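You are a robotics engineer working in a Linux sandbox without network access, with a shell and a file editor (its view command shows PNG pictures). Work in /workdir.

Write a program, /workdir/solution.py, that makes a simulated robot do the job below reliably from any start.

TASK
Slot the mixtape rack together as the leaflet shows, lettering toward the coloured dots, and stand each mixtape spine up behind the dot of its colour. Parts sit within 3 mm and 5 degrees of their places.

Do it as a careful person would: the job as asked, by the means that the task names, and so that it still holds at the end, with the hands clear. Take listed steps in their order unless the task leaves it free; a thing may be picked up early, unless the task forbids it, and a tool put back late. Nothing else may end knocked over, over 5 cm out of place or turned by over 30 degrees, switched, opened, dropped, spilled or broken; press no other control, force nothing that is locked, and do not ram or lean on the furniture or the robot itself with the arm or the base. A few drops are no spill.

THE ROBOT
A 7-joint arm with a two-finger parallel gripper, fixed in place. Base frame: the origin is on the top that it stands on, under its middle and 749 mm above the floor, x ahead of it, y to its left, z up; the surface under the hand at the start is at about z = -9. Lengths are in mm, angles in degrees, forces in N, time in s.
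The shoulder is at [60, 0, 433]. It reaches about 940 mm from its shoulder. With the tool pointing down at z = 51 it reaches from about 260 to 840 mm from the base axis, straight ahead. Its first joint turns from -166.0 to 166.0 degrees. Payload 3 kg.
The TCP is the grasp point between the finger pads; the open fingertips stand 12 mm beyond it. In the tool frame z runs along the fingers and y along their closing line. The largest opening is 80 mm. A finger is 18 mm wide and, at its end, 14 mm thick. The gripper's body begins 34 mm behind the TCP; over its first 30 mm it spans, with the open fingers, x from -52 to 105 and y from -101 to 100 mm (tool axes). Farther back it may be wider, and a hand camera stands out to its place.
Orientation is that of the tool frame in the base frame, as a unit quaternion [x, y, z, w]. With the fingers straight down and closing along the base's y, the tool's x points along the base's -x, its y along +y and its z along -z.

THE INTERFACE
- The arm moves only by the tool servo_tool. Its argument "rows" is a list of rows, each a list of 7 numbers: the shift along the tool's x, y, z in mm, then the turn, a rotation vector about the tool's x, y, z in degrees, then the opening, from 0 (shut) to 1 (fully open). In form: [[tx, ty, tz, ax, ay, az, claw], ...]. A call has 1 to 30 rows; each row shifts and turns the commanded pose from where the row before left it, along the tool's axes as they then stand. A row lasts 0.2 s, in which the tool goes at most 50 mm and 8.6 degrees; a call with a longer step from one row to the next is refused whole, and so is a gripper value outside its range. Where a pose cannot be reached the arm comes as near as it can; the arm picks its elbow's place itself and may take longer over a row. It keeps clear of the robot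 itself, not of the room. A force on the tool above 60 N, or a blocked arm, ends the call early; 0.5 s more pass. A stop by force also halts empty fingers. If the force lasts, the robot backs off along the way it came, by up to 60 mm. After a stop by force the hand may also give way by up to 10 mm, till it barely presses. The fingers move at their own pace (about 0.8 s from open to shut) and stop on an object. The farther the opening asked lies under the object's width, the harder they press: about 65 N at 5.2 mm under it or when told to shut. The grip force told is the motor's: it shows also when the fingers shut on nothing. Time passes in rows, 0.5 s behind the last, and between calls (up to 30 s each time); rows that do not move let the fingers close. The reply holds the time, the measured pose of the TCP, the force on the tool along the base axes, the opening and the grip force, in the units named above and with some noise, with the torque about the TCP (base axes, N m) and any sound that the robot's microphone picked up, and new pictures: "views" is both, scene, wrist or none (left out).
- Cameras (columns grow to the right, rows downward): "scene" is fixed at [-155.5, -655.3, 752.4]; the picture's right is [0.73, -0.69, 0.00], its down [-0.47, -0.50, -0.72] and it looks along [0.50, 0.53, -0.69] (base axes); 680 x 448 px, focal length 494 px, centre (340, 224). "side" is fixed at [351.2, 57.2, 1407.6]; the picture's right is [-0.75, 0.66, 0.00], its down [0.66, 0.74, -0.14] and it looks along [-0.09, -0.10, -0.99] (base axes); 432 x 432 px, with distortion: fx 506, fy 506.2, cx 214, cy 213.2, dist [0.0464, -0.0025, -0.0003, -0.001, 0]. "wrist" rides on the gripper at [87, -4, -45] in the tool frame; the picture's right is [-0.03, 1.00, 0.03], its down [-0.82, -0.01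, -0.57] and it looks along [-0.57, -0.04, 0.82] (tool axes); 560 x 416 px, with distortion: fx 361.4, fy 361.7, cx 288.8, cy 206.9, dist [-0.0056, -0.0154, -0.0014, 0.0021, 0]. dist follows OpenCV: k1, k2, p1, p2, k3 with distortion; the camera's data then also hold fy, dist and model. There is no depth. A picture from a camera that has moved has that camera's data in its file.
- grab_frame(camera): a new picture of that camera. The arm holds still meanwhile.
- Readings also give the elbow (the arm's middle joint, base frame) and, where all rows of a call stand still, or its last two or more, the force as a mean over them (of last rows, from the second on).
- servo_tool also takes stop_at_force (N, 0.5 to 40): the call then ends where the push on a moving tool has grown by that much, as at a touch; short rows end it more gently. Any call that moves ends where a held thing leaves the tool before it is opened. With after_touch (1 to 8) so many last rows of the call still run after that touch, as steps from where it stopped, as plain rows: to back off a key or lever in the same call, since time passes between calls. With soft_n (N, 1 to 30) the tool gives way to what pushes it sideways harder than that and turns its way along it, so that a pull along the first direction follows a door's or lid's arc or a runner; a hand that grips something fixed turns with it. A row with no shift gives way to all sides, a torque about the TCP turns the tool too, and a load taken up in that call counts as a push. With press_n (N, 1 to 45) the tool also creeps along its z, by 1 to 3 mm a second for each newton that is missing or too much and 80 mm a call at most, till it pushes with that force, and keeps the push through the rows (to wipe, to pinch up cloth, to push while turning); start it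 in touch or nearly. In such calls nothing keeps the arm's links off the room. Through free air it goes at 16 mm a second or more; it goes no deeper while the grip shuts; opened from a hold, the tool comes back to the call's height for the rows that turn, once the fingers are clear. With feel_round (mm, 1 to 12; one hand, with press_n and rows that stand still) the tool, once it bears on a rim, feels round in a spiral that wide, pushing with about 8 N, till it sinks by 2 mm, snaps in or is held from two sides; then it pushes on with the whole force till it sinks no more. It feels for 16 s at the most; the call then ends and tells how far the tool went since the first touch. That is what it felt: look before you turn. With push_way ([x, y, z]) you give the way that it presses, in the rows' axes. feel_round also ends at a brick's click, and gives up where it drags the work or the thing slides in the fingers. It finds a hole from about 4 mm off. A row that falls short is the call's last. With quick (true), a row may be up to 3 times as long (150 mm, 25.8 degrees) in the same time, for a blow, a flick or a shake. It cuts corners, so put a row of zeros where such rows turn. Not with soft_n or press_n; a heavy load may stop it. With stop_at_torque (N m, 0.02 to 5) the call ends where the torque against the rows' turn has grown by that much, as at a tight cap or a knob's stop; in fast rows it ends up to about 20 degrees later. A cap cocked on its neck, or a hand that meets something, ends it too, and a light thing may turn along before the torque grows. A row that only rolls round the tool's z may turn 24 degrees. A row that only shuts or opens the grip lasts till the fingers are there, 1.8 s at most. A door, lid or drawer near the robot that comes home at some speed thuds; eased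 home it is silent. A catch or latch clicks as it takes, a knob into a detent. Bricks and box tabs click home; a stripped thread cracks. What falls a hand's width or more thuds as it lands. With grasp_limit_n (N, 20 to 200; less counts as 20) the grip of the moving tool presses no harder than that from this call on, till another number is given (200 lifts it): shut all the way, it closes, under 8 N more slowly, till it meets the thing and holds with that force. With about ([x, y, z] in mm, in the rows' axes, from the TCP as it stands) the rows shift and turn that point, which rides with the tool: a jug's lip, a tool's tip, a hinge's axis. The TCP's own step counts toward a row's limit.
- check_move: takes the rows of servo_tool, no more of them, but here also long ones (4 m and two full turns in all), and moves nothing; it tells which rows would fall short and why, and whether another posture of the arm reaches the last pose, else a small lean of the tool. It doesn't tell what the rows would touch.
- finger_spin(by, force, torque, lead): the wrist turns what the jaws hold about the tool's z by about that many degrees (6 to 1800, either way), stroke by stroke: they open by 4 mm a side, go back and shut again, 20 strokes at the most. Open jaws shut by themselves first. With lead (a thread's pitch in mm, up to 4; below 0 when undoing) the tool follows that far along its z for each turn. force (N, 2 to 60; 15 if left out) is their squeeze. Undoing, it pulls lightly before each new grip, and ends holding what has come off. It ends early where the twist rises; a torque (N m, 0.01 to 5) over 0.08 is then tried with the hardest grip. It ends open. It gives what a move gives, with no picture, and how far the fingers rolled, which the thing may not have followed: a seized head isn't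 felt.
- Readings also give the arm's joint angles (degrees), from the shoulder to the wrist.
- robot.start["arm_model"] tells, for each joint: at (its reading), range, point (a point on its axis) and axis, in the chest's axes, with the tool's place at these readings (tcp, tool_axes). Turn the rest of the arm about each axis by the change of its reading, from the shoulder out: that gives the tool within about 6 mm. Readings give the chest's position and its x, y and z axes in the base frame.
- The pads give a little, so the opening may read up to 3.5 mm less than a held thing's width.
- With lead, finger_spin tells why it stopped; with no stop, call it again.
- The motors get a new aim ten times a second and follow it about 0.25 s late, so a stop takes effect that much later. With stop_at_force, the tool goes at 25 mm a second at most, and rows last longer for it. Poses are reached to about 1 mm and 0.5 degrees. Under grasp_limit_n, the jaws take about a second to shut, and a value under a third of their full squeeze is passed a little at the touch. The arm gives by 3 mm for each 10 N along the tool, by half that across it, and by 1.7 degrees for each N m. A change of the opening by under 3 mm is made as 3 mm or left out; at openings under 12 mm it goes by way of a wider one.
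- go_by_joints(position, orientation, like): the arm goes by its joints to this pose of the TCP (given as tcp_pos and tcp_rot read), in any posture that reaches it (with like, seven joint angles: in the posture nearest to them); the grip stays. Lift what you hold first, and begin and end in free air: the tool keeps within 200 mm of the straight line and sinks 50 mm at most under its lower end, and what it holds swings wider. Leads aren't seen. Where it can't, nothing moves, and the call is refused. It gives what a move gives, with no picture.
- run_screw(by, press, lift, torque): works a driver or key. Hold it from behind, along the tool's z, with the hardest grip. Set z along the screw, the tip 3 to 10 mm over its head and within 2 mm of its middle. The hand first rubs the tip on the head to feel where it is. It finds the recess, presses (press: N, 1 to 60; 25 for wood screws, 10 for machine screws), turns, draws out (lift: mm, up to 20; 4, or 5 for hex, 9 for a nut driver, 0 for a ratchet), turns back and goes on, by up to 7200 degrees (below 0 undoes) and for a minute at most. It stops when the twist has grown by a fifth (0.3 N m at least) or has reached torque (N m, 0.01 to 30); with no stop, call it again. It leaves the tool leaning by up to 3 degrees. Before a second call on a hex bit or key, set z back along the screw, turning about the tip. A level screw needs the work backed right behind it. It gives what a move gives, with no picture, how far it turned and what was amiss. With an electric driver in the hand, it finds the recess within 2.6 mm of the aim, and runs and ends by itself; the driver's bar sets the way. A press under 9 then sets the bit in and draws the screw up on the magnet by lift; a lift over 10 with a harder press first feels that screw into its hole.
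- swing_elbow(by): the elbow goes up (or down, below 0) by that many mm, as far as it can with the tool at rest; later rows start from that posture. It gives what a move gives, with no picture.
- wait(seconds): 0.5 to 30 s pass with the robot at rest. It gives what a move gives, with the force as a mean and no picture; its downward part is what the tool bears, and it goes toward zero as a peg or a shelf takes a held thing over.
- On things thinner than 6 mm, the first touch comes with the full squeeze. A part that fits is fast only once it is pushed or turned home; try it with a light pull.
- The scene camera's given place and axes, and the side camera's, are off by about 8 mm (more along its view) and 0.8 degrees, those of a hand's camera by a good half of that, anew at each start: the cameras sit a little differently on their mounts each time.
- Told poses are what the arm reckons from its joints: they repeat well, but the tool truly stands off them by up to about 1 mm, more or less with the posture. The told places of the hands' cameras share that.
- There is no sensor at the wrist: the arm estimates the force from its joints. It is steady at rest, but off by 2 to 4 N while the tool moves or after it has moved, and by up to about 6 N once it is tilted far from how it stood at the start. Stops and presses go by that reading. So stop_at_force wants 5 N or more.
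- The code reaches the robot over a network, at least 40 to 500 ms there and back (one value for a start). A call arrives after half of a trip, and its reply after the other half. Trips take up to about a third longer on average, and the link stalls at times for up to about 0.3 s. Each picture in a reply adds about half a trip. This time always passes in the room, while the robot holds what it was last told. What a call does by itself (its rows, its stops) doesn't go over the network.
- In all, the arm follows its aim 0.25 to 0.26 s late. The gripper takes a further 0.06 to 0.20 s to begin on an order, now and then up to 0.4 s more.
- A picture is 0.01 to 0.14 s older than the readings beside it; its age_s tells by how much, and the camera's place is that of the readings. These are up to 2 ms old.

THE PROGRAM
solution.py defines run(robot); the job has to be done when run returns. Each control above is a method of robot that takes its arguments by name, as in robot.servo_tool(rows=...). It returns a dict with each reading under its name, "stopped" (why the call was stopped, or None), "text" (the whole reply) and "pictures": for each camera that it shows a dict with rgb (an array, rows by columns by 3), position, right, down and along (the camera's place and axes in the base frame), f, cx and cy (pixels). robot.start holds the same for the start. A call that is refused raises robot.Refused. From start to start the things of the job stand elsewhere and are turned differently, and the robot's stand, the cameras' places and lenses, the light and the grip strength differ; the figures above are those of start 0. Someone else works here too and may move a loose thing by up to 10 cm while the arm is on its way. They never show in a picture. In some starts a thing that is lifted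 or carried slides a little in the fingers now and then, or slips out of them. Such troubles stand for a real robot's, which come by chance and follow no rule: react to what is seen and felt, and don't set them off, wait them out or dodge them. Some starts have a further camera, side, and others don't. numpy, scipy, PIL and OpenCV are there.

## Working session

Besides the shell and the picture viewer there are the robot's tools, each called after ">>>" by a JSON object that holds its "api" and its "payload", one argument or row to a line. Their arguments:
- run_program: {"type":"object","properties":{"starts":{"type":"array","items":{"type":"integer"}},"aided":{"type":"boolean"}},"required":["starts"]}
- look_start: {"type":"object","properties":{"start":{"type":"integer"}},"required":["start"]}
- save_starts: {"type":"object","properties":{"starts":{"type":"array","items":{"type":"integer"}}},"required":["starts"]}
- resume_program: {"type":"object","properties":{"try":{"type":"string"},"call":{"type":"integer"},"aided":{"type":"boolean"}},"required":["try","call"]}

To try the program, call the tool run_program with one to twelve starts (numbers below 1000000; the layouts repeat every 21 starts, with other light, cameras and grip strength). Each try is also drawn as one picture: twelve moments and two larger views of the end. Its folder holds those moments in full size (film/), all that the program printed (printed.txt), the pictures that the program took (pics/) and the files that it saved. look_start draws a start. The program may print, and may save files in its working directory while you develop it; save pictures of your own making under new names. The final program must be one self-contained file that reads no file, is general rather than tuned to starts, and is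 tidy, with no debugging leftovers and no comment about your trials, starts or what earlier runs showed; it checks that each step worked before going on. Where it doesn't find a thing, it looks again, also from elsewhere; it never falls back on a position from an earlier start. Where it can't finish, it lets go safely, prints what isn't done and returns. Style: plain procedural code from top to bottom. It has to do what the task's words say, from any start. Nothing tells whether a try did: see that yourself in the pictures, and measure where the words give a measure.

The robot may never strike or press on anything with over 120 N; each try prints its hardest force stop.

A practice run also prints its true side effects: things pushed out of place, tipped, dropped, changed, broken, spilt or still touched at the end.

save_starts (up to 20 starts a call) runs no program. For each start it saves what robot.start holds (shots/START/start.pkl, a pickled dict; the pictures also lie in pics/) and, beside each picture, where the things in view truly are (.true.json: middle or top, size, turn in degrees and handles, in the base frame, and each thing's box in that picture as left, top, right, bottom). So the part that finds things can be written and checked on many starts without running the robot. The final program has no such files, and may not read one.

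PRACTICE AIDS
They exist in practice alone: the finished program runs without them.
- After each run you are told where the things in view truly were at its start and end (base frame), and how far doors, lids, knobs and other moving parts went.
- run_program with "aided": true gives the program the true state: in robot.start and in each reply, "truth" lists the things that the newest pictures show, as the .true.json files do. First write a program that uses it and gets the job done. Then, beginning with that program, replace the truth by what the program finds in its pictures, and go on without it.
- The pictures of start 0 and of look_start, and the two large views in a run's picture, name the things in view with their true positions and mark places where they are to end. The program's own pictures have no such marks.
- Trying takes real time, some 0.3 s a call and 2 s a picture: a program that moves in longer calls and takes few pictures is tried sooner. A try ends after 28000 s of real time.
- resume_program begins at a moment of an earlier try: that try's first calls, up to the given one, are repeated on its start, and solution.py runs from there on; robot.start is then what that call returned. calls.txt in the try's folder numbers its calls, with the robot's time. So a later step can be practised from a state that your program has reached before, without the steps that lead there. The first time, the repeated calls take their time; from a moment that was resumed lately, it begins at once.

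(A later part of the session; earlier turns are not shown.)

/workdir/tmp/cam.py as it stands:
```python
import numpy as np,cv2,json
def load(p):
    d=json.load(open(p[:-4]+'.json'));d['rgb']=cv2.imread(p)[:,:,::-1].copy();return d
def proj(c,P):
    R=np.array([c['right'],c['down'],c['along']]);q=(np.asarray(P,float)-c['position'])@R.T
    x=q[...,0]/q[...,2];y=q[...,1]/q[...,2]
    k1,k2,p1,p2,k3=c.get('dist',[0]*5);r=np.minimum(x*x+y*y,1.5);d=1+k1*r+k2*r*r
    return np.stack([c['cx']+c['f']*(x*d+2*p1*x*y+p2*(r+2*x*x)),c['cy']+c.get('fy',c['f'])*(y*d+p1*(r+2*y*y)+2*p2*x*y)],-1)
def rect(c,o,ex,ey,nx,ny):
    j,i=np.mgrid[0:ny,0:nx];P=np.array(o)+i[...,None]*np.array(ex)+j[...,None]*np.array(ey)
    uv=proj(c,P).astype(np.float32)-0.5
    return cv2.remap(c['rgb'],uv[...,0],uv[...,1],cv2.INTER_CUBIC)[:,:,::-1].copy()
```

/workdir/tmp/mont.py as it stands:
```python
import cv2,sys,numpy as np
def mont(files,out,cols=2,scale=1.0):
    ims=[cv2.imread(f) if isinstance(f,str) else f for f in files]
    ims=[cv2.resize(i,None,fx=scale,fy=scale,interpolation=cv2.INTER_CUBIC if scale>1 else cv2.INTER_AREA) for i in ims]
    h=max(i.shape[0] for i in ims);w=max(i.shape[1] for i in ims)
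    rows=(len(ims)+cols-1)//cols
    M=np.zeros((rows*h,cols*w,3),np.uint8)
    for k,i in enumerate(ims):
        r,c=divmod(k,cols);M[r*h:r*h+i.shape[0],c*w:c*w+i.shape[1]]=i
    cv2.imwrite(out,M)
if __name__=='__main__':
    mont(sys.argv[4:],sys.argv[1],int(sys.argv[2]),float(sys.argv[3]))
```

```bash
cd /workdir && sed -n 1,300p src/i_work.py
```

```text
# ---------------------------------------------------------------- taking a part and putting it in

# Heights over its seat at which a part is aimed a last time and at which its way down is corrected.
STAGES = {"divider": (40, 31, 23, 19), "sign": (50, 41, 28, 22), "rail": (50, 41, 28, 22), "tape": (58, 52, 16, 4)}
# Heights over its seat under which a part has entered its joint, and under which it may be let go.
ENTERED = {"divider": 14.2, "sign": 26, "rail": 26, "tape": 9}
SET = {"divider": 5, "sign": 12, "rail": 12, "tape": 3.5}
BOARD_PROBES = [(x, 0) for x in (0, 4, -4, 8, -8, 12, -12)]
PROBES = {"divider": [(0, 0), (0, 0), (1.5, 0), (-1.5, 0), (0, 0.8), (0, -0.8), (3, 0), (-3, 0)],
          "sign": BOARD_PROBES, "rail": BOARD_PROBES, "tape": [(0, 0), (0, 0), (2, 1), (-2, -1), (3, -1), (-3, 1)]}
LENGTHWISE = [shift(x=side * x) for x in (5, 10, 16, 22, 28) for side in (-1, 1)]
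AROUND = [shift(x, y) for x in (0, -4, 4) for y in (0, -3, 3, -6, 6)][1:]
LEANS = [turn(x=side * lean) for lean in (5, 10, 15, 22, 30) for side in (-1, 1)]
RIDING_HIGH = [shift(z=3) @ turn(y=pitch) for pitch in (-3, 3)]
SLIDES = [shift(x, 0, z) @ turn(y=pitch) for pitch in (0, -4, 4) for z in (0, -3, -6, -9) for x in (0, -3, 3, -7, 7)]


def lower(robot, world, poses, force, pace=1.2):
    """Lowers the tool in stages, each making up for the error of the last. Tells whether it got to the end."""
    for pose in poses:
        world["aim"] = world["tool"]
        if not slide(robot, world, (pose, pace), stop_at_force=force):
            return False
    return True


def over(tool, *heights):
    """Poses over one of the tool. They lie as straight up as can be without a shift along the fingers' closing line."""
    up = unit(np.array([0, 0, 1]) - tool[2, 1] * tool[:3, 1])
    return [shift(*up * height) @ tool for height in heights]


def pressing_poses(world, thing, spot, doubt, stroke):
    """The ways to set the fingertips on a spot with room for a stroke from there, as (price, tool's pose, posture over it)."""
    stroke = [shift(*part) for part in np.linspace(stroke, 0, int(np.linalg.norm(stroke) // 25) + 1)]
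    way, boxes, choices = np.array(stroke + [shift(z=height) for height in (25, 50, 75)]), surroundings(world, thing), []
    for angle, lean in itertools.product(range(0, 360, 30), (0, -15, 15)):
        tool = raised(spot @ turn(z=angle) @ turn(y=180 + lean) @ shift(z=-12), 8 * np.sin(np.radians(abs(lean))))
        gap = min(box_gap(way @ tool, HAND, boxes + [bounds(world, thing)]).min(), box_gap(way @ tool, fingers(0), boxes).min() + 10)
        cost, postures = posture_chain(world, way @ tool, HAND) if gap > 3 else (np.inf, [])
        if len(postures) == len(way):
            choices.append((cost + abs(lean) + 20 * max(1 - gap / (10 + doubt), 0), tool, postures[-1]))
    return choices


def hover(robot, world, thing, spot, doubt, stroke=(0, 0, 0)):
    """Brings the fingertips together and over a spot. Returns the tool's pose at the spot."""
    choices = pressing_poses(world, thing, spot, doubt, stroke)
    if not choices:
        raise Trouble("the fingers can't reach the spot to press on")
    _, tool, posture = min(choices, key=lambda choice: choice[0])
    set_opening(robot, world, 1.2)
    travel(robot, world, posture)
    slide(robot, world, (raised(tool, doubt + 4), 5), stop_at_force=12)
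    return tool


def press(robot, world, thing, spot, force, doubt):
    """Presses with the fingertips on a spot whose height is known to within `doubt`. Returns how much higher it is felt."""
    tool, felt = hover(robot, world, thing, spot, doubt), [np.inf]
    while len(felt) < 6 and not (len(felt) > 1 and abs(felt[-1] - felt[-2]) < 0.7):
        lower(robot, world, [raised(tool, -doubt - 0.4 * force)], force, 1.5)
        if not world["reply"]["stopped"]:
            felt.append(np.inf)
            break
        felt.append(world["tool"][2, 3] - tool[2, 3])
        slide(robot, world, (raised(tool, felt[-1] + 3), 2))
    log("  felt", np.array(felt))  #dev
    slide(robot, world, (raised(tool, 75), 15))
    if felt[-1] > doubt + 2:
        raise Trouble("the fingers did not meet the spot where it was seen")
    return felt[-1]


def look_at_board(robot, world, board):
    """Measures the sign or the rail from both sides. The sign's frame is set so that its lettering faces -y."""
    views = views_of(robot, world, board["pose"], [(0, 0, 370, bearing, 18) for bearing in (90, -90)])
    if views and not refit(world, views, board, STANDING_SPREAD[board["kind"]], LENGTHWISE):
        raise Trouble("it is not where it was")
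    if board["kind"] == "sign":
        front, back = (lettering(world, views, board, side) for side in (-1, 1))
        log("lettering", front, back)  #dev
        if front is None and back is None:
            raise Trouble("neither of its faces can be seen")
        if (front or 0.07) < (back or 0.07):
            board["pose"] = board["pose"] @ turn(z=180)


def holds(world, part):
    return abs(world["reply"]["gripper_width"] - part["move"]["span"] + 1) < 3


def check_hold(world, part):
    if not holds(world, part):
        raise Trouble("the fingers don't hold it")


def pull_free(robot, world, part):
    """Draws a held part out of its holder. One that is wedged askew would lift the tray, so it is tipped out."""
    tool, length = world["aim"], size_of(world, part["kind"])[0]
    if slide(robot, world, (raised(tool, 6), 1.5), (raised(tool, 18), 3), stop_at_force=9):
        return
    pose = tool @ part["pose"]
    straighten = turn(z=-np.clip((heading(world["kit"]) - heading(pose) + 45) % 90 - 45, -2, 2))
    for end in sorted((-1, 1), key=lambda end: -end * inverse(part["pose"])[0, 3]):
        check_hold(world, part)
        slide(robot, world, (tool, 2), stop_at_force=20)
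        corner = pose @ shift(x=end * length / 2)
        for angle in (6.5, 8.5, 11):
            log("  stuck", world["reply"]["force"], world["reply"]["gripper_width"], world["reply"]["stopped"])  #dev
            tipped = raised(corner, -1.5) @ turn(y=end * angle) @ inverse(corner) @ tool
            slide(robot, world, (tipped, 0.8), (tipped @ straighten, 1), stop_at_force=28)
            if world["reply"]["stopped"]:
                break
            if world["reply"]["force"][2] > -9 and slide(robot, world, (raised(world["aim"], 16), 2), stop_at_force=9):
                return
    raise Trouble("it is stuck in its holder")


def look_closely(robot, world, part):
    """Measures a part from where the hand stands over it."""
    before = part["pose"]
    if part.get("fallen"):
        spread, nudges, least = np.full(6, 0.7), (), 0.7
    elif is_board(part):
        spread, nudges, least = (0.3, 1, 0.5, 0.7, 0.1, 1), (shift(y=1.5), shift(y=-1.5)), 0.57
    else:
        spread, nudges, least = STANDING_SPREAD[part["kind"]], AROUND + LENGTHWISE, 0.7
    if not refit(world, [snap(robot, world)], part, spread, nudges, least) or apart(before, part["pose"])[0] > 7:
        forget(world, part)
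        raise Trouble("it is not where it was")


def take(robot, world, part, job, move):
    """Grips a part and lifts it."""
    hold, lean = move["hold"], inverse(part["pose"]) @ move["from"]
    postures = ladder(world, part["kind"], hold, move["from"], move["way"])[1]
    way = move["way"][:len(postures) - 1]
    log("take", part["kind"], six_of(hold), six_of(lean)[3], move["goal"], len(way), round(move["price"], 1))  #dev
    job["failed grips"].append(hold)
    set_opening(robot, world, 44 if move["span"] < 25 else 80)
    travel(robot, world, postures[:5][-1])
    job["failed grips"].pop()
    look_closely(robot, world, part)
    tool = part["pose"] @ lean @ hold
    set_opening(robot, world, min(move["round"] + finger_room(world, part, tool, move["round"]), 80))
    stages = over(tool, 32, 27, 22, 0)
    world["way back"] = stages[:1] + [step @ tool for step in way[2:5]]
    if slide(robot, world, (raised(way[1] @ stages[0], -20), 5), stop_at_force=8):
        if not lower(robot, world, stages[1:], 8, 1.5 if part.get("fallen") else 4):
            log("  short", world["reply"]["text"][:200].replace("\n", " "))  #dev
            lower(robot, world, [tool], 8, 1.5)
    if apart(tool, world["tool"])[0] > 3.5 or not move["span"] - 4 < set_opening(robot, world, 0) < move["round"] + 2:
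        log("  missed", six_of(inverse(tool) @ world["tool"]), world["reply"]["gripper_width"], world["reply"]["force"])  #dev
        job["failed grips"].append(hold)
        raise Trouble("the fingers did not get round it")
    log("  width", world["reply"]["gripper_width"], round(move["span"], 1), world["reply"]["force"])  #dev
    part["move"] = dict(move, way=way, lean=tilt(lean), **{"from": part["pose"] @ lean})
    part.update(held=True, job=None, pose=pose_of(six_of(inverse(world["tool"]) @ tool) * [1, 0, 1, 0, 1, 0]) @ inverse(hold))
    pull_free(robot, world, part)
    slide(robot, world, *[(step @ tool, 5) for step in way[1:]], stop_at_force=10)
    log("  lifted", world["reply"]["force"], world["reply"]["gripper_width"], world["reply"]["stopped"])  #dev
    dev_drop(robot, world, part, job)  #dev
    check_hold(world, part)
    if world["reply"]["stopped"] or world["reply"]["force"][2] < -12:
        raise Trouble("it caught on something")


def look_at_held(robot, world, part):
    """Measures how a part sits in the fingers. Returns the picture."""
    check_hold(world, part)
    view = snap(robot, world)
    if is_board(part):
        refit(world, [view], part, (0.01, 0.5, 0.6, 0.15, 0.4, 0.15), [shift(y=0.8), shift(y=-0.8)] + SLIDES[::5])
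    elif abs(part["pose"][1, 1]) > 0.7 and part["move"]["lean"] > 10:
        rolls = [turn(x=share * part["move"]["lean"]) for share in (-1, 1, -0.5, 0.5)]
        refit(world, [view], part, (1.5, 2, 1.5, 3, 1.5, 0.2), rolls + SLIDES)
    elif abs(part["pose"][1, 1]) > 0.7:
        refit(world, [view], part, (1.5, 0.5, 1.5, 0.2, 1.5, 0.2), SLIDES)
    else:
        refit(world, [view], part, (1.5, 1.5, 0.5, 0.5, 0.2, 1.5), [UPRIGHT @ slip @ inverse(UPRIGHT) for slip in SLIDES])
    true_error(world, part)  #dev
    return view


def push_home(robot, world, part, home):
    """Lowers the held part into its seat, gently till it has entered its joint. Returns how far it stays above."""
    kind = part["kind"]
    lower(robot, world, [raised(home, height) for height in STAGES[kind][1:] + (-2,)], 9)
    left = world["tool"][2, 3] - home[2, 3]
    log("  end", six_of(inverse(home) @ world["tool"]), world["reply"]["stopped"], world["reply"]["force"])  #dev
    for force in (20, 30, 40):
        if left > ENTERED[kind] or (left < 1 and (force > 20 or kind == "tape")):
            break
        lower(robot, world, [raised(home, -3 - 0.35 * force)], force, 1)
        left = world["tool"][2, 3] - home[2, 3]
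        log("  pressed", force, six_of(inverse(home) @ world["tool"]), world["reply"]["stopped"], world["reply"]["force"])  #dev
    return world["tool"][2, 3] - home[2, 3]


def let_go(robot, world, part, pose):
    part.update(held=False, pose=pose)
    span = part["move"]["span"]
    set_opening(robot, world, min(span + max(finger_room(world, part, world["tool"], span), 4), 80))
    slide(robot, world, (over(world["aim"], 26)[0], 4), stop_at_force=10)
    slide(robot, world, (raised(world["aim"], 46), 15))


def carry(robot, world, part, job, pose):
    """Takes the held part through free air to over a pose."""
    postures = ladder(world, part["kind"], inverse(part["pose"]), pose, WAY_IN)[1]
    job["failed grips"].append(part["move"]["hold"])
    if len(postures) < 4:
        raise Trouble("this grip doesn't reach its place")
    travel(robot, world, postures[-1])
    job["failed grips"].pop()


def bring_over(robot, world, part, job):
    """Carries the held part over its seat, and follows a rack that has been moved. Returns the tool's pose at the seat."""
    for _ in range(3):
        carry(robot, world, part, job, seats(world, job)[part["move"]["goal"]])
        find_rack(world, [look_at_held(robot, world, part)])
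        home = seats(world, job)[part["move"]["goal"]] @ inverse(part["pose"])
        if np.linalg.norm((home - world["tool"])[:2, 3]) < 10 and apart(home, world["tool"])[1] < 5:
            return home
    raise Trouble("the rack keeps showing in other places")


def put_in(robot, world, part, job):
    kind, number = part["kind"], part["move"]["goal"]
    for probe in PROBES[kind]:
        home = bring_over(robot, world, part, job)
        top = world["tool"][2, 3] - home[2, 3]
        clear_of_sign = shift(*world["base"]["pose"][:3, 0] * -6 * (kind == "tape")) @ home
        slide(robot, world, (raised(clear_of_sign, top), 3), (raised(clear_of_sign, STAGES[kind][0]), 5), stop_at_force=9)
        view = look_at_held(robot, world, part)
        if kind != "tape":
            find_rack(world, [view])
        home = seats(world, job)[number] @ shift(*probe) @ inverse(part["pose"])
        if apart(home, clear_of_sign)[0] < 15 + np.linalg.norm(probe):
            left = push_home(robot, world, part, home)
            check_hold(world, part)
            if left < SET[kind]:
                part.update(job=job, fallen=False, stray=False)
                return let_go(robot, world, part, raised(seats(world, job)[number], max(left, 0)))
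        slide(robot, world, (raised(world["aim"], top + home[2, 3] - world["tool"][2, 3]), 5), stop_at_force=15)
    raise Trouble("it does not go in")


def look_at_fallen(robot, world, part):
    """Measures from all sides a part that lies or stands outside the holders."""
    frame = shift(*bounds(world, part)[0][:3, 3] - [0, 0, 30]) @ turn(z=heading(world["kit"]))
    distance = 220 + size_of(world, part["kind"])[0] / 2.5
    views = views_of(robot, world, frame, [(0, 0, distance, bearing, 28) for bearing in (45, 135, -135, -45)])
    nudges = [pose_of(np.eye(6)[axis] * step) for axis in range(6) for step in (-5, 5)]
    if not (views and refit(world, views, part, FALLEN_SPREAD, nudges, world["good match"] - 0.05)):
        world["phantoms"].append(bounds(world, part)[0])
        forget(world, part)
        raise Trouble("it is not where it was")
    part["colours"] = []
    read_tapes(world, views)


def stand_up(robot, world, part, job):
    """Sets a part down on a flat spot of the tray, upright or a step nearer to that. Tells whether a grip was found."""
    places = standing_places(world, part)
    move = best_move(world, part, all_grips(world, part), places, job["failed grips"]) if places else None
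    if move is None:
        return False
    place = places[move["goal"]][1]
    log("stand up", tilt(part["pose"]), "to", six_of(inverse(world["kit"]) @ place))  #dev
    take(robot, world, part, job, move)
    carry(robot, world, part, job, place)
    look_at_held(robot, world, part)
    tool = place @ inverse(part["pose"])
    if slide(robot, world, (raised(tool, 25), 5), stop_at_force=8):
        lower(robot, world, over(tool, 8, -6), 6, 0.7)
    check_hold(world, part)
    log("  set down", six_of(inverse(tool) @ world["tool"]), world["tool"][2, 3] - tool[2, 3], world["reply"]["stopped"], world["reply"]["force"])  #dev
    if world["tool"][2, 3] - tool[2, 3] > 4.5:
        world["bad spots"].append(bounds(world, dict(part, pose=place)))
        raise Trouble("something is in the way where it was to stand")
    let_go(robot, world, part, place)
    part["fallen"], job["failed grips"] = True, []
    return True


def drag_free(robot, world, part, job):
    """Draws a part by a fingertip so that the hand gets room for a grip, and looks again. Tells whether it could."""
    plan = righting_stroke(world, part, job["failed strokes"]) or freeing_stroke(world, part, job["failed strokes"])
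    if plan is None:
        return False
    spot, stroke = plan
    job["failed strokes"].append(stroke)
    if not pressing_poses(world, part, shift(*spot), 6, stroke):
        return len(job["failed strokes"]) % 4 > 0 and drag_free(robot, world, part, job)
    lower(robot, world, [raised(hover(robot, world, part, shift(*spot), 6, stroke), -5)], 6, 0.7)
    tool, force = world["tool"], np.array(world["reply"]["force"])
    count = int(np.linalg.norm(stroke) // 16) + 1
```

```bash
cd /workdir && sed -n 300,560p src/i_work.py
```

```text
    count = int(np.linalg.norm(stroke) // 16) + 1
    for _ in range(count):
        world["aim"] = world["tool"]
        slide(robot, world, (shift(*stroke / count) @ world["aim"], 3), press_n=7, push_way=(-tool[2, :3]).tolist())
        if world["reply"]["stopped"] or (force - world["reply"]["force"]) @ unit(stroke) > 9:
            break
    log("  dragged", stroke, (world["tool"] - tool)[:3, 3], world["reply"]["stopped"], world["reply"]["force"])  #dev
    job["failed grips"], world["aim"] = [], world["tool"]
    slide(robot, world, (raised(world["aim"], 75), 10))
    forget(world, part)
    look_round(robot, world, world["tool"][:3, 3], ALL_SIDES, world["good match"])
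    true_changes(world)  #dev
    return True


def seat_of(world, part):
    return min(seats(world, part["job"]), key=lambda seat: apart(seat, part["pose"])[1])


def misfit(world, part):
    """How far the two lower corners of a part in the rack are from their places, along the part's axes."""
    corners = np.array([(-0.5, 0, 0), (0.5, 0, 0)]) * size_of(world, part["kind"])
    return moved(inverse(seat_of(world, part)) @ part["pose"], corners) - corners


def sits_right(world, part):
    off = misfit(world, part)
    return np.linalg.norm(off.mean(0)) < 2.7 and abs(off).max() < 3.5


def seen_in_seat(world, views, part):
    """Measures the rack and a part in it, which may stand high or aslant. Tells whether it is there."""
    length = size_of(world, part["kind"])[0]
    tilts = [shift(z=rise) @ turn(y=side * np.degrees(2 * rise / length)) for rise in (3, 6, 10) for side in (-1, 0, 1)]
    find_rack(world, views)
    part["pose"] = seat_of(world, part)
    seen = refit(world, views, part, SEATED_SPREAD[part["kind"]], tilts)
    log("  misfit", misfit(world, part).ravel())  #dev
    return seen


def settle(robot, world, part):
    """Looks at a part that has been let go in the rack, and presses down an end of it that stands high."""
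    length, _, height = size_of(world, part["kind"])
    if not is_board(part) and seen_in_seat(world, [snap(robot, world)], part) and abs(misfit(world, part)).max() < 1.6:
        return
    for force, tolerated in ((20, 1.6), (30, 2), (36, 2.3), (36, 2.3), (0, np.inf)):
        plan = [(0, part["job"]["at"][1], 320, bearing, 36) for bearing in (-30, 30)]
        views = views_of(robot, world, world["base"]["pose"], plan)
        if not (views and seen_in_seat(world, views, part)):
            forget(world, part)
            raise Trouble("it isn't seen in its place")
        off = misfit(world, part)
        if off[:, 2].max() < tolerated:
            break
        spot = part["pose"] @ shift(0.32 * length * np.clip(off[1, 2] - off[0, 2], -1, 1), 0, height)
        press(robot, world, part, spot, force, 6 + off[:, 2].max())
    if not sits_right(world, part):
        part["sits wrong"] = part["kind"] == "tape"
        raise Trouble("it doesn't sit right")


# ---------------------------------------------------------------- the job

RACK_VIEWS = [(0, 90, 340, -30, 30), (0, 0, 380, 0, 10), (0, -90, 340, 30, 30)]
# Places round the base at which to look for a part that is missing, and where along the tray each kind's holder is.
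SEARCH = [(0, 0), (0, 300), (0, -300), (-170, 0), (-150, 400), (-150, -400), (150, -450), (100, 480)]
HOLDER_Y = {"divider": 300, "sign": 0, "rail": 0, "tape": -300}


def sort_tapes(world):
    """Gives each mixtape that has no bay yet, or was lost and found again, the free bay whose dot is most like it."""
    tapes = parts_of(world, "tape")
    if tapes:
        unlike = ((tints([typical(tape["colours"]) for tape in tapes])[:, None] - world["dots"]) ** 2).sum(2)
        given = [[tape.get("bay") == bay and not tape.get("stray") for bay in BAYS] for tape in tapes]
        for tape, number in zip(tapes, linear_sum_assignment(unlike - 100 * np.array(given))[1]):
            tape["bay"] = BAYS[number]


def in_the_way(world, job):
    """The parts that have fallen on a job's seat or over it."""
    seat = bounds(world, {"kind": job["kind"], "pose": seats(world, job)[0]})
    return [thing for thing in world["things"] if thing.get("fallen") and not thing["held"]
            and box_gap([np.eye(4)] + WAY_IN, [seat], [bounds(world, thing)]).min() < 1]


def part_for(world, job):
    """The part for a job. Of like ones, that which is in or on the job's seat already, else the nearest that stands."""
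    seat = seats(world, job)[0]
    if job["kind"] == "tape":
        return next((tape for tape in parts_of(world, "tape") if tape.get("bay") == job["at"][1]), None)
    free = ([part for part in in_the_way(world, job) if part["kind"] == job["kind"]]
            or [part for part in parts_of(world, job["kind"]) if (part.get("job") or job) is job])
    return min(free, key=lambda part: apart(part["pose"], seat)[0] + 9 * tilt(part["pose"]), default=None)


def search(robot, world, job):
    """Looks in one place after another, and less strictly each time, till the part for a job is known."""
    spots = sorted(SEARCH, key=lambda spot: abs(spot[0]) + abs(spot[1] - HOLDER_Y[job["kind"]]) / 2)
    for step, (x, y) in enumerate(spots + spots[:3]):
        if not missing(world, "tape"):
            sort_tapes(world)
        if part_for(world, job):
            break
        look_round(robot, world, moved(world["kit"], [(x, y, 0)])[0], ALL_SIDES, world["good match"] - 0.012 * step)
    if job["kind"] == "tape":
        sort_tapes(world)
    return part_for(world, job)


def is_in_seat(world, part, job):
    """Whether a part is so near to its seat that at most a push is wanting."""
    offs = [apart(part["pose"] @ turn(z=angle), seats(world, job)[0]) for angle in (0, 180)]
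    return any(distance < 18 and angle < (6 if part["kind"] == "tape" else 15) for distance, angle in offs)


def do_job(robot, world, job):
    """Gets a job's part into its seat. Tells whether that could be begun: the part may be lost or out of reach."""
    forget(world, job.pop("out of reach", None))
    for step in range(8):
        part = search(robot, world, job)
        if not part:
            break
        if is_in_seat(world, part, job) and not part.pop("sits wrong", False):
            part.update(job=job, fallen=False, stray=False)
            settle(robot, world, part)
            return True
        part["job"] = None
        if tilt(part["pose"]) < 5 and any(other is not part for other in in_the_way(world, job)):
            break
        if part.get("fallen"):
            look_at_fallen(robot, world, part)
            if search(robot, world, job) is not part:
                continue
        if is_board(part):
            look_at_board(robot, world, part)
        move = move_to_seat(world, part, job)
        if move:
            take(robot, world, part, job, move)
            put_in(robot, world, part, job)
        elif step > 0 and tilt(part["pose"]) < 5:
            break
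        elif len(job["failed grips"]) > 1 and drag_free(robot, world, part, job):
            continue
        elif not stand_up(robot, world, part, job) and not drag_free(robot, world, part, job):
            break
    job["out of reach"] = part
    print(f"{job['name']}: " + ("no grip brings it to its place" if part else "it isn't seen anywhere"))
    log("TROUBLE", job["name"], "no grip" if part else "not seen")  #dev
    return False


def rise(robot, world):
    """Takes the hand up from the work, by the way that it came down."""
    legs = [(pose, 4) for pose in world.pop("way back", [])
            if pose[2, 3] > world["tool"][2, 3] and apart(pose, world["tool"])[0] < 110]
    last = legs[-1][0] if legs else world["aim"]
    slide(robot, world, *legs, (raised(last, max(world["floor"] + 230 - last[2, 3], 0)), 5), stop_at_force=12)


def back_off(robot, world):
    """Frees the hand and takes it up. A part that it still holds is put back where it came from."""
    part = next((thing for thing in world["things"] if thing["held"]), None)
    if part and holds(world, part):
        origin, way = part["move"]["from"], part["move"]["way"]
        tools = [step @ origin @ inverse(part["pose"]) for step in way[::-1] + [shift(z=-2)]]
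        if np.linalg.norm((tools[-1] - world["tool"])[:2, 3]) > 50:
            rise(robot, world)
            postures = ladder(world, part["kind"], inverse(part["pose"]), origin, way)[1]
            if len(postures) < 4:
                raise Trouble("it can't be put back")
            travel(robot, world, postures[-1])
        slide(robot, world, *[(tool, 2) for tool in tools if tool[2, 3] < world["tool"][2, 3]], (tools[-1], 2), stop_at_force=8)
        let_go(robot, world, part, origin)
    elif part:
        forget(world, part)
    if world["opening"] == 0 and world["reply"]["gripper_width"] > 1:
        set_opening(robot, world, min(world["reply"]["gripper_width"] + 5, 80))
    rise(robot, world)


def work_at(robot, world, job):
    """Tries a job till it is done, with a fresh look round after each trouble. Tells whether it is done."""
    for _ in range(8):
        try:
            if "trouble at" in world:
                back_off(robot, world)
                look_round(robot, world, world.pop("trouble at"), ALL_SIDES, world["good match"])
                true_changes(world)  #dev
            return do_job(robot, world, job)
        except (Trouble, robot.Refused) as trouble:
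            print(f"{job['name']}: {trouble}")
            log("TROUBLE", job["name"], trouble, six_of(world["tool"]))  #dev
            dev_trouble()  #dev
            world.setdefault("trouble at", world["tool"][:3, 3])
    return False


def urgency(world, job):
    """How much harder a mixtape is to put in once the other bays are full."""
    tape = part_for(world, job)
    now = tape and move_to_seat(world, tape, job)
    if not now:
        return -np.inf
    others = [guess("tape", seats(world, dict(job, at=(0, bay)))[0], 0) for bay in BAYS if bay != tape["bay"]]
    later = move_to_seat(dict(world, things=world["things"] + others), tape, job)
    return later["price"] - now["price"] if later else np.inf


def jobs_left(world, jobs):
    return [job for job in jobs if not any(part.get("job") is job and sits_right(world, part) for part in world["things"])]


def build(robot, world, jobs):
    """Puts the rack together in its order and fills it. Then checks it all, and mends what is amiss."""
    for _ in range(4):
        if not jobs_left(world, jobs):
            break
        for kind in ("divider", "sign", "rail", "tape"):
            left = [job for job in jobs_left(world, jobs) if job["kind"] == kind]
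            if kind == "tape":
                left.sort(key=lambda job: -urgency(world, job))
            if not all([work_at(robot, world, job) for job in left]):
                break
        back_off(robot, world)
        views = views_of(robot, world, world["base"]["pose"], RACK_VIEWS)
        take_stock(world, views, world["good match"])
        read_tapes(world, views)
        world["phantoms"] = []
        log("FINAL", np.array([np.linalg.norm(misfit(world, part).mean(0)) for part in world["things"] if part.get("job")]))  #dev


def run(robot):
    DEV["robot"] = robot  #dev
    places = [("divider", f"divider {number}", (0, y)) for number, y in enumerate(SLOTS[::-1], 1)]
    places += [("sign", "the sign", (NOTCH_X, 0)), ("rail", "the front rail", (-NOTCH_X, 0))]
    places += [("tape", f"the mixtape for dot {number}", (0, y)) for number, y in enumerate(BAYS, 1)]
    jobs = [{"kind": kind, "name": name, "at": at, "failed grips": [], "failed strokes": []} for kind, name, at in places]
    mount = inverse(told_tool(robot.start)) @ told_camera(robot.start["pictures"]["wrist"])
    world = {"told_mount": mount, "opening": 80, "bad spots": [], "phantoms": []}
    note(world, robot.start, told_tool(robot.start))
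    for _ in range(3):
        try:
            if "dots" not in world:
                world.update(mount=mount, scale=0.97, things=[], floor=300, headroom=0)
                slide(robot, world, (raised(world["aim"], max(380 - world["aim"][2, 3], 0)), 30))
                survey(robot, world)
            build(robot, world, jobs)
            break
        except (Trouble, robot.Refused) as trouble:
            print(f"Trouble: {trouble}")
            log("TROUBLE", trouble)  #dev
    try:
        back_off(robot, world)
    except (Trouble, robot.Refused) as trouble:
        print(f"The hand could not be taken clear: {trouble}")
    left = [job["name"] for job in jobs_left(world, jobs)]
    print("Not done: " + ", ".join(left) if left else "The rack is built and all mixtapes are in their places.")
```

```bash
cd /workdir && grep -n -v -e '^cand' -e refit -e '^  true' runs/036_start118/log.txt | sed -n '/DROP/,$p' | cut -c1-170 | head -60; cat tmp/ff.py
```

```text
160:DROP sign [27.7 2.5 155.1 4.2 0.4 91.6]
161:TROUBLE the sign the fingers don't hold it [531.8 73.4 248.1 165.4 61.4 -2.1]
162: snap 29 t 339.8
163: snap 30 t 343.2
164: snap 31 t 349.7
165: snap 32 t 352.5
193:UNKNOWN rack sign [529.0, 74.0, 99.0] -140.0 0 [52.0, 146.0]
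194: snap 33 t 385.4
195: snap 34 t 388.1
196: snap 35 t 394.6
197: snap 36 t 397.3
225: snap 37 t 431.5
226: snap 38 t 438.4
227: snap 39 t 441.0
228: snap 40 t 443.3
280: snap 41 t 466.0
281: snap 42 t 468.2
282: snap 43 t 471.3
283: snap 44 t 474.4
285:TROUBLE the sign it is not where it was [318.5 -430.2 302.1 119.4 -128.6 12.9]
286: snap 45 t 479.8
287: snap 46 t 486.7
288:  other posture [-50.5 -1.2 -8.5 137.2 -6.7 58.1 -5.5] [-20.0 -1.4 -38.9 137.2 -7.3 58.3 -5.0]
289: snap 47 t 489.5
290: snap 48 t 492.2
324:UNKNOWN rack sign [529.0, 74.0, 99.0] -140.0 0 [52.0, 146.0]
325: snap 49 t 503.6
326: snap 50 t 506.3
327: snap 51 t 512.8
328: snap 52 t 515.7
358: snap 53 t 549.9
359: snap 54 t 556.8
360: snap 55 t 559.4
361: snap 56 t 561.6
392: snap 57 t 577.9
393: snap 58 t 580.6
394: snap 59 t 587.3
395: snap 60 t 590.2
418: snap 61 t 606.5
419: snap 62 t 612.8
420: snap 63 t 615.1
421: snap 64 t 617.9
449: snap 65 t 652.2
450: snap 66 t 660.3
451: snap 67 t 663.0
452: snap 68 t 667.4
483: snap 69 t 680.5
484: snap 70 t 687.6
485: snap 71 t 690.3
486: snap 72 t 693.1
542: snap 73 t 714.4
543: snap 74 t 720.9
544: snap 75 t 723.9
545: snap 76 t 727.0
547:TROUBLE the sign it is not where it was [406.9 -409.2 302.2 119.0 -128.5 12.8]
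548: snap 77 t 732.4
549: snap 78 t 739.5
550: snap 79 t 742.2
551: snap 80 t 745.0
583:UNKNOWN rack sign [529.0, 74.0, 99.0] -140.0 0 [52.0, 146.0]
exec(open('tmp/dev.py').read())
d,a,b=sys.argv[1:4];S=snaps(sorted(glob.glob('runs/*'+d+'/snaps.pkl'))[-1][:-10]);views=[snapview(S,k-1)[1] for k in range(int(a),int(b)+1)];w=S[int(b)-1][0]
w.setdefault('phantoms',[]);pt=np.mean([on_level(v,[[280,208]],w['level']+30)[0] for v in views],0);print(pt)
globals()['views_of']=lambda *a:views
t0=time.time();look_round(None,w,pt,(),w['good match']);print(time.time()-t0,[(t['kind'],bounds(w,t)[0][:3,3].round(),round(tilt(t['pose']))) for t in w['things'] if t.get('fallen')],{k:missing(w,k) for k in COUNT})
mont([draw(w,v,w['things']) for v in views],'tmp/m.png',2,.45)
for t in w['things']:
    if t.get('fallen') and (p:=righting_stroke(w,t,[])): print(p,[(round(c[0],1),six_of(inverse(w['kit'])@c[1]).round()) for c in sorted(pressing_poses(w,t,shift(*p[0]),6,p[1]),key=lambda c:c[0])[:2]])
```

```bash
cd /workdir && cat src/c_fit.py
```

```text
# ---------------------------------------------------------------- pictures

def told_camera(picture):
    pose = shift(*picture["position"])
    pose[:3, :3] = Rotation.from_matrix(np.array([picture["right"], picture["down"], picture["along"]]).T).as_matrix()
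    return pose


def told_tool(reply):
    pose = shift(*reply["tcp_pos"])
    pose[:3, :3] = Rotation.from_quat(reply["tcp_rot"]).as_matrix()
    return pose


def view_of(picture):
    image = np.asarray(picture["rgb"], np.float32)
    smooth = cv2.GaussianBlur(image, (0, 0), 0.6)
    return {"image": smooth, "camera": told_camera(picture), "dist": picture.get("dist", [0] * 5),
            "focal": np.array([picture["f"], picture.get("fy", picture["f"])]),
            "centre": np.array([picture["cx"], picture["cy"]]) - 0.5,
            "grain": np.median(np.linalg.norm(np.diff(smooth, axis=1), axis=2))}


def wrist_view(world, picture, width):
    view = view_of(picture)
    view.update(tool=view["camera"] @ inverse(world["told_mount"]), slack=np.eye(4), width=width)
    view["camera"] = view["tool"] @ world["mount"]
    return view


def pixels(view, points):
    """Pixels of points that are given in the camera's frame."""
    depth = np.maximum(points[..., 2], 1e-3)
    x, y = points[..., 0] / depth, points[..., 1] / depth
    k1, k2, p1, p2, k3 = view["dist"]
    a, b = np.clip(x, -1.2, 1.2), np.clip(y, -0.9, 0.9)
    r = a * a + b * b
    gain = 1 + r * (k1 + r * (k2 + r * k3))
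    bent = np.stack([x * gain + 2 * p1 * a * b + p2 * (r + 2 * a * a),
                     y * gain + 2 * p2 * a * b + p1 * (r + 2 * b * b)], -1)
    return np.clip(bent * view["focal"] + view["centre"], -9999, 9999)


def project(view, points):
    return pixels(view, moved(inverse(view["camera"]), points))


def in_picture(view, spots, border=2):
    rows, columns = view["image"].shape[:2]
    return np.all((spots >= border) & (spots <= np.array([columns, rows]) - 1 - border), -1)


def colours_at(view, spots):
    """Colours at a two-dimensional array of pixels."""
    return cv2.remap(view["image"], spots.astype(np.float32), None, cv2.INTER_LINEAR, borderMode=cv2.BORDER_REPLICATE)


def rays(view, spots):
    flat = (np.asarray(spots, float).reshape(-1, 1, 2) - view["centre"]) / view["focal"]
    flat = cv2.undistortPoints(flat, np.eye(3), np.array(view["dist"], float)).reshape(-1, 2)
    return unit(np.c_[flat, np.ones(len(flat))] @ view["camera"][:3, :3].T)


def on_level(view, spots, z):
    """Where the rays through these pixels meet the level z."""
    eye, ways = view["camera"][:3, 3], rays(view, spots)
    return eye + ways * ((z - eye[2]) / np.minimum(ways[:, 2:], -1e-3))


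# ---------------------------------------------------------------- fitting shapes to the edges in pictures

# How far a pose may be off, along and about its own axes.
ARM_SLACK = np.array([0.5, 0.5, 0.5, 0.08, 0.08, 0.08])
MOUNT_SPREAD = np.array([4, 4, 6, 0.7, 0.7, 0.7])


def placed(world, thing, view):
    """What takes a thing's shape to its place and size at the time of a picture."""
    pose = view["tool"] @ view["slack"] @ thing["pose"] if thing.get("held") else thing["pose"]
    return pose @ np.diag([world["scale"]] * 3 + [1])


def blocked(part, pose, eye, points):
    """Which points a prism hides from the eye."""
    back = inverse(pose @ part["frame"])
    eye, points = moved(back, [eye]), moved(back, points)
    ways = points - 0.5 * unit(points - eye) - eye + 1e-7
    low, high = np.r_[part["from"].min(0), -part["half"]], np.r_[part["from"].max(0), part["half"]]
    enter = np.maximum(np.minimum((low - eye) / ways, (high - eye) / ways).max(1), 0)
    leave = np.minimum(np.maximum((low - eye) / ways, (high - eye) / ways).min(1), 1)
    hidden = leave > enter + 2e-5
    if hidden.any():
        start = (eye + ways * (enter[:, None] + 1e-5))[hidden, None, :2]
        way = (ways * (leave - enter)[:, None])[hidden, None, :2]
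        a, b = part["from"] - start, part["to"] - start
        side_a, side_b = (way[..., 0] * c[..., 1] - way[..., 1] * c[..., 0] for c in (a, b))
        crossing = (side_a > 0) != (side_b > 0)
        where = (a[..., 0] * b[..., 1] - a[..., 1] * b[..., 0]) / np.where(crossing, side_b - side_a, 1)
        crossing &= where > 0
        hidden[hidden] = (crossing.sum(1) % 2 == 1) | (crossing & (where < 1)).any(1)
    return hidden


def visible(world, view, points, things):
    """Which points lie in the picture, hidden neither by these things nor by the robot."""
    screens = [(part, placed(world, thing, view)) for thing in things for part in thing["form"]["prisms"]]
    screens += [(prism(pose, half[2] + 3, rectangle(-half[0] - 3, half[0] + 3, -half[1] - 3, half[1] + 3)), np.eye(4))
                for pose, half in STAND]
    if "tool" in view:
        finger = np.array([(0.3, 14), (16, 14), (17, -4), (31, -24), (31, -40), (0.3, -40)]) + [view["width"] / 2, 0]
        screens += [(prism(ACROSS, 12, finger * [side, 1]), view["tool"] @ view["slack"]) for side in (-1, 1)]
    seen = in_picture(view, project(view, points), 4)
    for part, pose in screens:
        if seen.any():
            seen[seen] = ~blocked(part, pose, view["camera"][:3, 3], points[seen])
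    return seen


def edge_hits(world, view, thing, things, reach):
    """For the points on a thing's edges that should be seen, the edge in the picture within `reach` pixels."""
    form, pose = thing["form"], placed(world, thing, view)
    index = np.flatnonzero(visible(world, view, moved(pose, form["points"]), things))
    spots = project(view, moved(pose, form["points"][index]))
    steps = project(view, moved(pose, form["points"][index] + form["tangents"][index])) - spots
    long_enough = np.linalg.norm(steps, axis=1) > 0.35
    index, spots, steps = index[long_enough], spots[long_enough], steps[long_enough]
    if len(index) < 6:
        return None
    tangents = unit(steps)
    normals = tangents[:, ::-1] * [1, -1]

    # The search stops half way to the next edge of the same thing.
    near = cKDTree(spots).query(spots, min(24, len(index)))[1]
    gaps = spots[near] - spots[:, None]
    beside = np.einsum("nkc,nc->nk", gaps, normals)
    rival = ((form["edge"][index][near] != form["edge"][index][:, None])
             & (abs(np.einsum("nkc,nc->nk", tangents[near], tangents)) > 0.9)
             & (abs(np.einsum("nkc,nc->nk", gaps, tangents)) < 1.8 * np.linalg.norm(steps, axis=1)[:, None]))
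    upper = np.where(rival & (beside >= 0), beside, 99).min(1)
    lower = np.where(rival & (beside < 0), beside, -99).max(1)

    offsets = np.arange(-reach - 1, reach + 1.1, 0.5)
    line = spots[:, None] + offsets[:, None] * normals[:, None]
    profile = sum(colours_at(view, line + step * tangents[:, None]) for step in (-1.5, 0, 1.5)) / 3
    slope = np.linalg.norm(profile[:, 2:] - profile[:, :-2], axis=2)
    before, here, after, offsets = slope[:, :-2], slope[:, 1:-1], slope[:, 2:], offsets[2:-2]
    floor = 0.8 + 1.1 * view["grain"]
    peak = (here >= before) & (here > after) & (here > floor)
    own = (offsets <= upper[:, None] / 2 + 0.3) & (offsets >= lower[:, None] / 2 - 0.3)
    merit = (peak & own) * np.sqrt(here) * np.exp(-(offsets / reach) ** 2)
    rows, best = np.arange(len(index)), merit.argmax(1)
    found = merit[rows, best] > 0
    a, b, c = before[rows, best], here[rows, best], after[rows, best]
    miss = offsets[best] + 0.25 * (c - a) / np.maximum(2 * b - a - c, 1e-6)
    crowding = np.clip((np.minimum(upper, -lower) - 1.5) / 3, 0.15, 1)
    weights = form["weights"][index] * crowding * b * b / (b * b + 9 * floor * floor)
    return {"view": view, "thing": thing, "index": index[found], "normals": normals[found], "weights": weights[found],
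            "spots": (spots + miss[:, None] * normals)[found], "expected": index,
            "confirmed": (peak & (abs(offsets) <= 1.1)).any(1)}


def misses_and_slopes(world, hit):
    """How far the shape lies off the edges found, and how that changes with mount, scale, arm slack and pose."""
    view, thing = hit["view"], hit["thing"]
    held = thing.get("held", False)
    own = thing["form"]["points"][hit["index"]] * world["scale"]
    to_tool = thing["pose"] if held else inverse(view["tool"] @ view["slack"]) @ thing["pose"]
    in_tool = moved(to_tool, own)
    in_camera = moved(inverse(world["mount"]), in_tool)
    misses = ((pixels(view, in_camera) - hit["spots"]) * hit["normals"]).sum(1)
    pull = hit["normals"] * view["focal"] / in_camera[:, 2:]
    by_camera = np.c_[pull, -(pull * in_camera[:, :2]).sum(1) / in_camera[:, 2]]
    by_tool = by_camera @ world["mount"][:3, :3].T
    by_own = by_tool @ to_tool[:3, :3]
    mount, slack, pose = (np.c_[g, np.radians(np.cross(p, g))]
                          for p, g in ((in_camera, -by_camera), (in_tool, -by_tool), (own - thing["pivot"][:3, 3], by_own)))
    slopes = np.c_[mount, (own * by_own).sum(1) / world["scale"], slack * (not held), pose]
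    return misses, slopes, np.hypot(0.35, 0.1 * np.linalg.norm(pull, axis=1))


def adjust(world, views, things, hits, reach, calibrate):
    """Moves the things, within their "spread" about their "prior", till their edges lie on those found."""
    first_thing = 7 + 6 * len(views)
    slack = ARM_SLACK if len(views) > 1 else ARM_SLACK * 1e-3
    spread = np.concatenate([np.r_[MOUNT_SPREAD, 0.05] * (1 if calibrate else 1e-5)]
                            + [slack] * len(views) + [thing["spread"] for thing in things])
    for _ in range(3):
        strain = np.concatenate([np.r_[six_of(inverse(world["told_mount"]) @ world["mount"]), 0] * calibrate]
                                + [six_of(view["slack"]) for view in views]
                                + [six_of(inverse(thing["prior"]) @ thing["pose"] @ thing["pivot"]) for thing in things])
        matrix, vector = np.diag(spread ** -2.0), strain / spread ** 2
        for v, t, hit in hits:
            misses, slopes, noise = misses_and_slopes(world, hit)
            weights = hit["weights"] / noise ** 2 / (1 + (misses / np.maximum(1.5 * noise, reach / 3)) ** 2)
            columns = np.r_[0:7, 7 + 6 * v:13 + 6 * v, first_thing + 6 * t:first_thing + 6 * t + 6]
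            matrix[np.ix_(columns, columns)] += slopes.T @ (slopes * weights[:, None])
            vector[columns] += slopes.T @ (misses * weights)
        step = -np.linalg.solve(matrix, vector)
        if calibrate:
            world["mount"] = world["mount"] @ pose_of(step[:6])
            world["scale"] += step[6]
        for view, six in zip(views, step[7:first_thing].reshape(-1, 6)):
            view["slack"] = view["slack"] @ pose_of(six)
            view["camera"] = view["tool"] @ view["slack"] @ world["mount"]
        for thing, six in zip(things, step[first_thing:].reshape(-1, 6)):
            thing["pose"] = thing["pose"] @ thing["pivot"] @ pose_of(six) @ inverse(thing["pivot"])


def all_hits(world, views, things, others, reach):
    hits = [(v, t, edge_hits(world, view, thing, things + others, reach))
            for v, view in enumerate(views) for t, thing in enumerate(things)]
    return [entry for entry in hits if entry[2]]


def fit(world, views, things, others=(), reaches=(10, 6, 4, 2.5, 2), calibrate=False):
    """Fits things to pictures. Each gets a "match": the share of its edges that the pictures confirm."""
    for reach in reaches:
        hits = all_hits(world, views, things, list(others), reach)
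        adjust(world, views, things, hits, reach, calibrate)
    for t, thing in enumerate(things):
        weights = [(thing["form"]["weights"][hit["expected"]], hit["confirmed"]) for _, k, hit in hits if k == t]
        thing["shown"] = sum(w.sum() for w, _ in weights)
        thing["match"] = sum(w[good].sum() for w, good in weights) / max(thing["shown"], 5)
    return hits


def guess(kind, pose, spread, held=False):
    """A thing to be fitted. A held one has its pose in the tool's frame, and turns about the point that is gripped."""
    pivot = shift(*inverse(pose)[:3, 3] * held)
    return {"kind": kind, "form": SHAPES[kind], "pose": pose, "held": held, "pivot": pivot, "prior": pose @ pivot,
            "spread": np.array(spread, float)}
```

```bash
cd /workdir && sed -n 160,194p runs/036_start118/log.txt | cut -c1-150; V=1 python3 tmp/ff.py start118 29 32 2>&1 | tail -40; cat tmp/dev.py
```

```text
DROP sign [27.7 2.5 155.1 4.2 0.4 91.6]
TROUBLE the sign the fingers don't hold it [531.8 73.4 248.1 165.4 61.4 -2.1]
 snap 29 t 339.8
 snap 30 t 343.2
 snap 31 t 349.7
 snap 32 t 352.5
  refit base  [-0.0 0.3 -0.6 -0.1 -0.1 -0.0] 0.75 2149
  refit base  [-0.0 0.3 -0.6 -0.1 -0.1 -0.0] 0.75 2149
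  refit tape  [0.0 -0.1 0.0 0.0 -0.1 0.1] 0.91 80
  refit tape  [0.0 -0.2 0.8 0.1 0.1 0.2] 0.91 73
  refit tape  [-0.0 -0.2 0.3 0.1 0.1 0.2] 1.0 52
  refit tape  [-1.3 -1.0 -0.5 -0.1 -0.1 0.0] 0.99 15
  refit tape  [-1.3 -1.0 -0.5 -0.1 -0.1 0.0] 0.99 15
  refit tape  [0.6 1.0 -0.4 0.0 0.2 0.3] 0.93 32
  refit tape  [0.3 -0.2 -0.2 -0.0 0.0 -0.4] 0.95 20
  refit tape  [0.3 -0.2 -0.2 -0.0 0.0 -0.4] 0.95 20
  refit tape  [0.0 0.0 0.0 -0.0 -0.0 -0.0] 0.0 0
  refit tape  [0.0 0.0 0.0 -0.0 -0.0 -0.0] 0.0 0
  refit tape  [-0.0 0.0 0.0 0.0 0.0 0.0] 0.0 0
  refit tape  [-0.0 0.0 0.0 0.0 0.0 0.0] 0.0 0
  refit tape  [0.0 0.0 -0.0 0.0 -0.0 0.0] 0.0 0
  refit tape  [0.0 0.0 -0.0 0.0 -0.0 0.0] 0.0 0
  refit rail  [0.1 -0.8 -0.3 -0.7 -0.0 -0.0] 0.87 365
cand fallen sign 0.51 304 [497.8 112.0 67.7] 79.238
cand fallen sign 0.47 247 [448.7 -233.6 49.1] 172.544
cand fallen sign 0.57 146 [402.7 -35.9 191.8] 3.64
cand fallen sign 0.61 114 [434.8 -251.8 69.0] 31.543
cand fallen sign 0.41 501 [439.9 137.9 48.7] 161.947
cand fallen sign 0.46 329 [458.0 -178.6 51.6] 137.397
cand fallen sign 0.49 92 [472.5 -252.0 166.6] 82.043
cand fallen sign 0.64 476 [533.3 76.4 100.7] 179.833
cand fallen sign 0.64 252 [663.2 -32.1 50.6] 25.184
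cand fallen sign 0.48 173 [651.0 311.9 44.8] 15.875
UNKNOWN rack sign [529.0, 74.0, 99.0] -140.0 0 [52.0, 146.0]
 snap 33 t 385.4
[531.54  73.65  37.27]
  refit base  [-0.02  0.25 -0.63 -0.06 -0.09 -0.03] 0.75 2149
  refit base  [-0.02  0.25 -0.63 -0.06 -0.09 -0.03] 0.75 2149
  refit tape  [ 0.04 -0.14  0.03  0.03 -0.13  0.14] 0.91 80
  refit tape  [ 0.04 -0.24  0.81  0.1   0.09  0.17] 0.91 73
  refit tape  [-0.   -0.18  0.32  0.07  0.05  0.19] 1.0 52
  refit tape  [-1.3  -1.05 -0.49 -0.05 -0.12  0.05] 0.99 15
  refit tape  [-1.3  -1.05 -0.49 -0.05 -0.12  0.05] 0.99 15
  refit tape  [ 0.62  0.96 -0.36  0.01  0.18  0.32] 0.93 32
  refit tape  [ 0.28 -0.23 -0.16 -0.03  0.04 -0.38] 0.95 20
  refit tape  [ 0.28 -0.23 -0.16 -0.03  0.04 -0.38] 0.95 20
  refit tape  [ 0.  0.  0. -0. -0. -0.] 0.0 0
  refit tape  [ 0.  0.  0. -0. -0. -0.] 0.0 0
  refit tape  [-0.  0.  0.  0.  0.  0.] 0.0 0
  refit tape  [-0.  0.  0.  0.  0.  0.] 0.0 0
  refit tape  [ 0.  0. -0.  0. -0.  0.] 0.0 0
  refit tape  [ 0.  0. -0.  0. -0.  0.] 0.0 0
  refit rail  [ 0.12 -0.81 -0.29 -0.69 -0.05 -0.03] 0.87 365
cand fallen sign 0.51 304 [497.84 111.97  67.67] 79.23849335738232
cand fallen sign 0.47 247 [ 448.68 -233.63   49.09] 172.54442837422098
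cand fallen sign 0.57 146 [402.72 -35.88 191.8 ] 3.640197313186574
cand fallen sign 0.61 114 [ 434.82 -251.77   68.96] 31.543133062527613
cand fallen sign 0.41 501 [439.85 137.91  48.75] 161.94663502756666
cand fallen sign 0.46 329 [ 458.03 -178.62   51.63] 137.39688258520133
cand fallen sign 0.49 92 [ 472.54 -252.    166.64] 82.0430663206019
cand fallen sign 0.64 476 [533.33  76.45 100.67] 179.83299840517654
cand fallen sign 0.64 252 [663.24 -32.13  50.6 ] 25.184399723876272
cand fallen sign 0.48 173 [651.03 311.94  44.76] 15.875416923002813
34.96000361442566 [] {'divider': 0, 'sign': 1, 'rail': 0, 'tape': 0}
import sys,glob,json,pickle,os,time;sys.path.insert(0,'/workdir/tmp')
from cam import load
from mont import mont
for _f in sorted(glob.glob('/workdir/src/[a-y]_*.py')): exec(compile(open(_f).read(),_f,'exec'))
np.set_printoptions(suppress=True,precision=2,linewidth=170)
def draw(world,view,things,scale=2,others=()):
    im=cv2.resize(np.clip(255*(view['image']/255)**0.7,0,255).astype(np.uint8)[:,:,::-1],None,fx=scale,fy=scale,interpolation=cv2.INTER_CUBIC)
    for t in things:
        h=edge_hits(world,view,t,things+list(others),2)
        if not h: continue
        uv=(project(view,moved(placed(world,t,view),SHAPES[t['kind']]['points'][h['expected']]))+.5)*scale-.5
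        for p,g in zip(uv,h['confirmed']): cv2.circle(im,(int(p[0]*4),int(p[1]*4)),3,(0,255,0) if g else (0,0,255),-1,cv2.LINE_AA,2)
    return im
KIND={'rack divider':'divider','front rail':'rail','rack sign':'sign','tape rack base':'base'}
def truth_things(T):
    out=[]
    for t in T:
        k=KIND.get(t['name'],'tape' if t['name'].endswith('mixtape') else None)
        if k: out.append(dict(guess(k,shift(*t['centre'][:2],t['foot_top_z'][0])@turn(z=t['yaw']+(90 if k=='base' else 0)),[1,1,1,.2 if k=='base' else 2,.2,1]),name=t['name']))
    return out
def shot(s):
    st=pickle.load(open(f'/workdir/shots/{s}/start.pkl','rb'));T=json.load(open(f'/workdir/shots/{s}/pics/000_scene.true.json'))['things']
    things=truth_things(T);sg=[t for t in things if t['kind']=='sign'][0];scale=[t for t in T if t['name']=='rack sign'][0]['size'][0]/370
    if not any(t['kind']=='base' for t in things): things.append(dict(guess('base',sg['pose']@turn(z=-90)@shift(x=-131.5*scale),[1]*6),name='base'))
    return st,things,scale
SHOTS=sorted(int(x) for x in os.listdir('/workdir/shots'))
def log(*a):
    if os.environ.get('V'): print(*a)
def replay(d):
    D=pickle.load(open(d+'/survey.pkl','rb'));views=D['views']
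    for v in views: v['image']=v['image'].astype(np.float32);v['slack']=np.eye(4)
    world=dict(told_mount=D['told_mount'],mount=D['told_mount'],scale=.97,things=[])
    queue=views if D.get('ordered') else [views[0],views[-2],views[-1]]+views[1:-2]
    queue=list(queue)
    def nxt(*a):
        if not queue: return None
        v=queue.pop(0);v['camera']=v['tool']@world['mount'];return v
    def fb(r,w):
        v=nxt();return base_in(w,v,D['kit'][:3,3]),v
    globals().update(look=nxt,find_base=fb)
    return world,survey(None,world),D
def snaps(d):
    out=[];f=open(d+'/snaps.pkl','rb');pics=sorted(glob.glob(d+'/pics/*wrist.png'),key=lambda p:int(os.path.basename(p).split('_')[0]))[1:]
    for p in pics:
        try: w,width=pickle.load(f)
        except EOFError: break
        [t.update(form=SHAPES[t['kind']]) for t in w['things']];out.append((w,p,width))
    return out
def snapview(S,k):
    w,p,width=S[k];return w,wrist_view(w,load(p),width)
```

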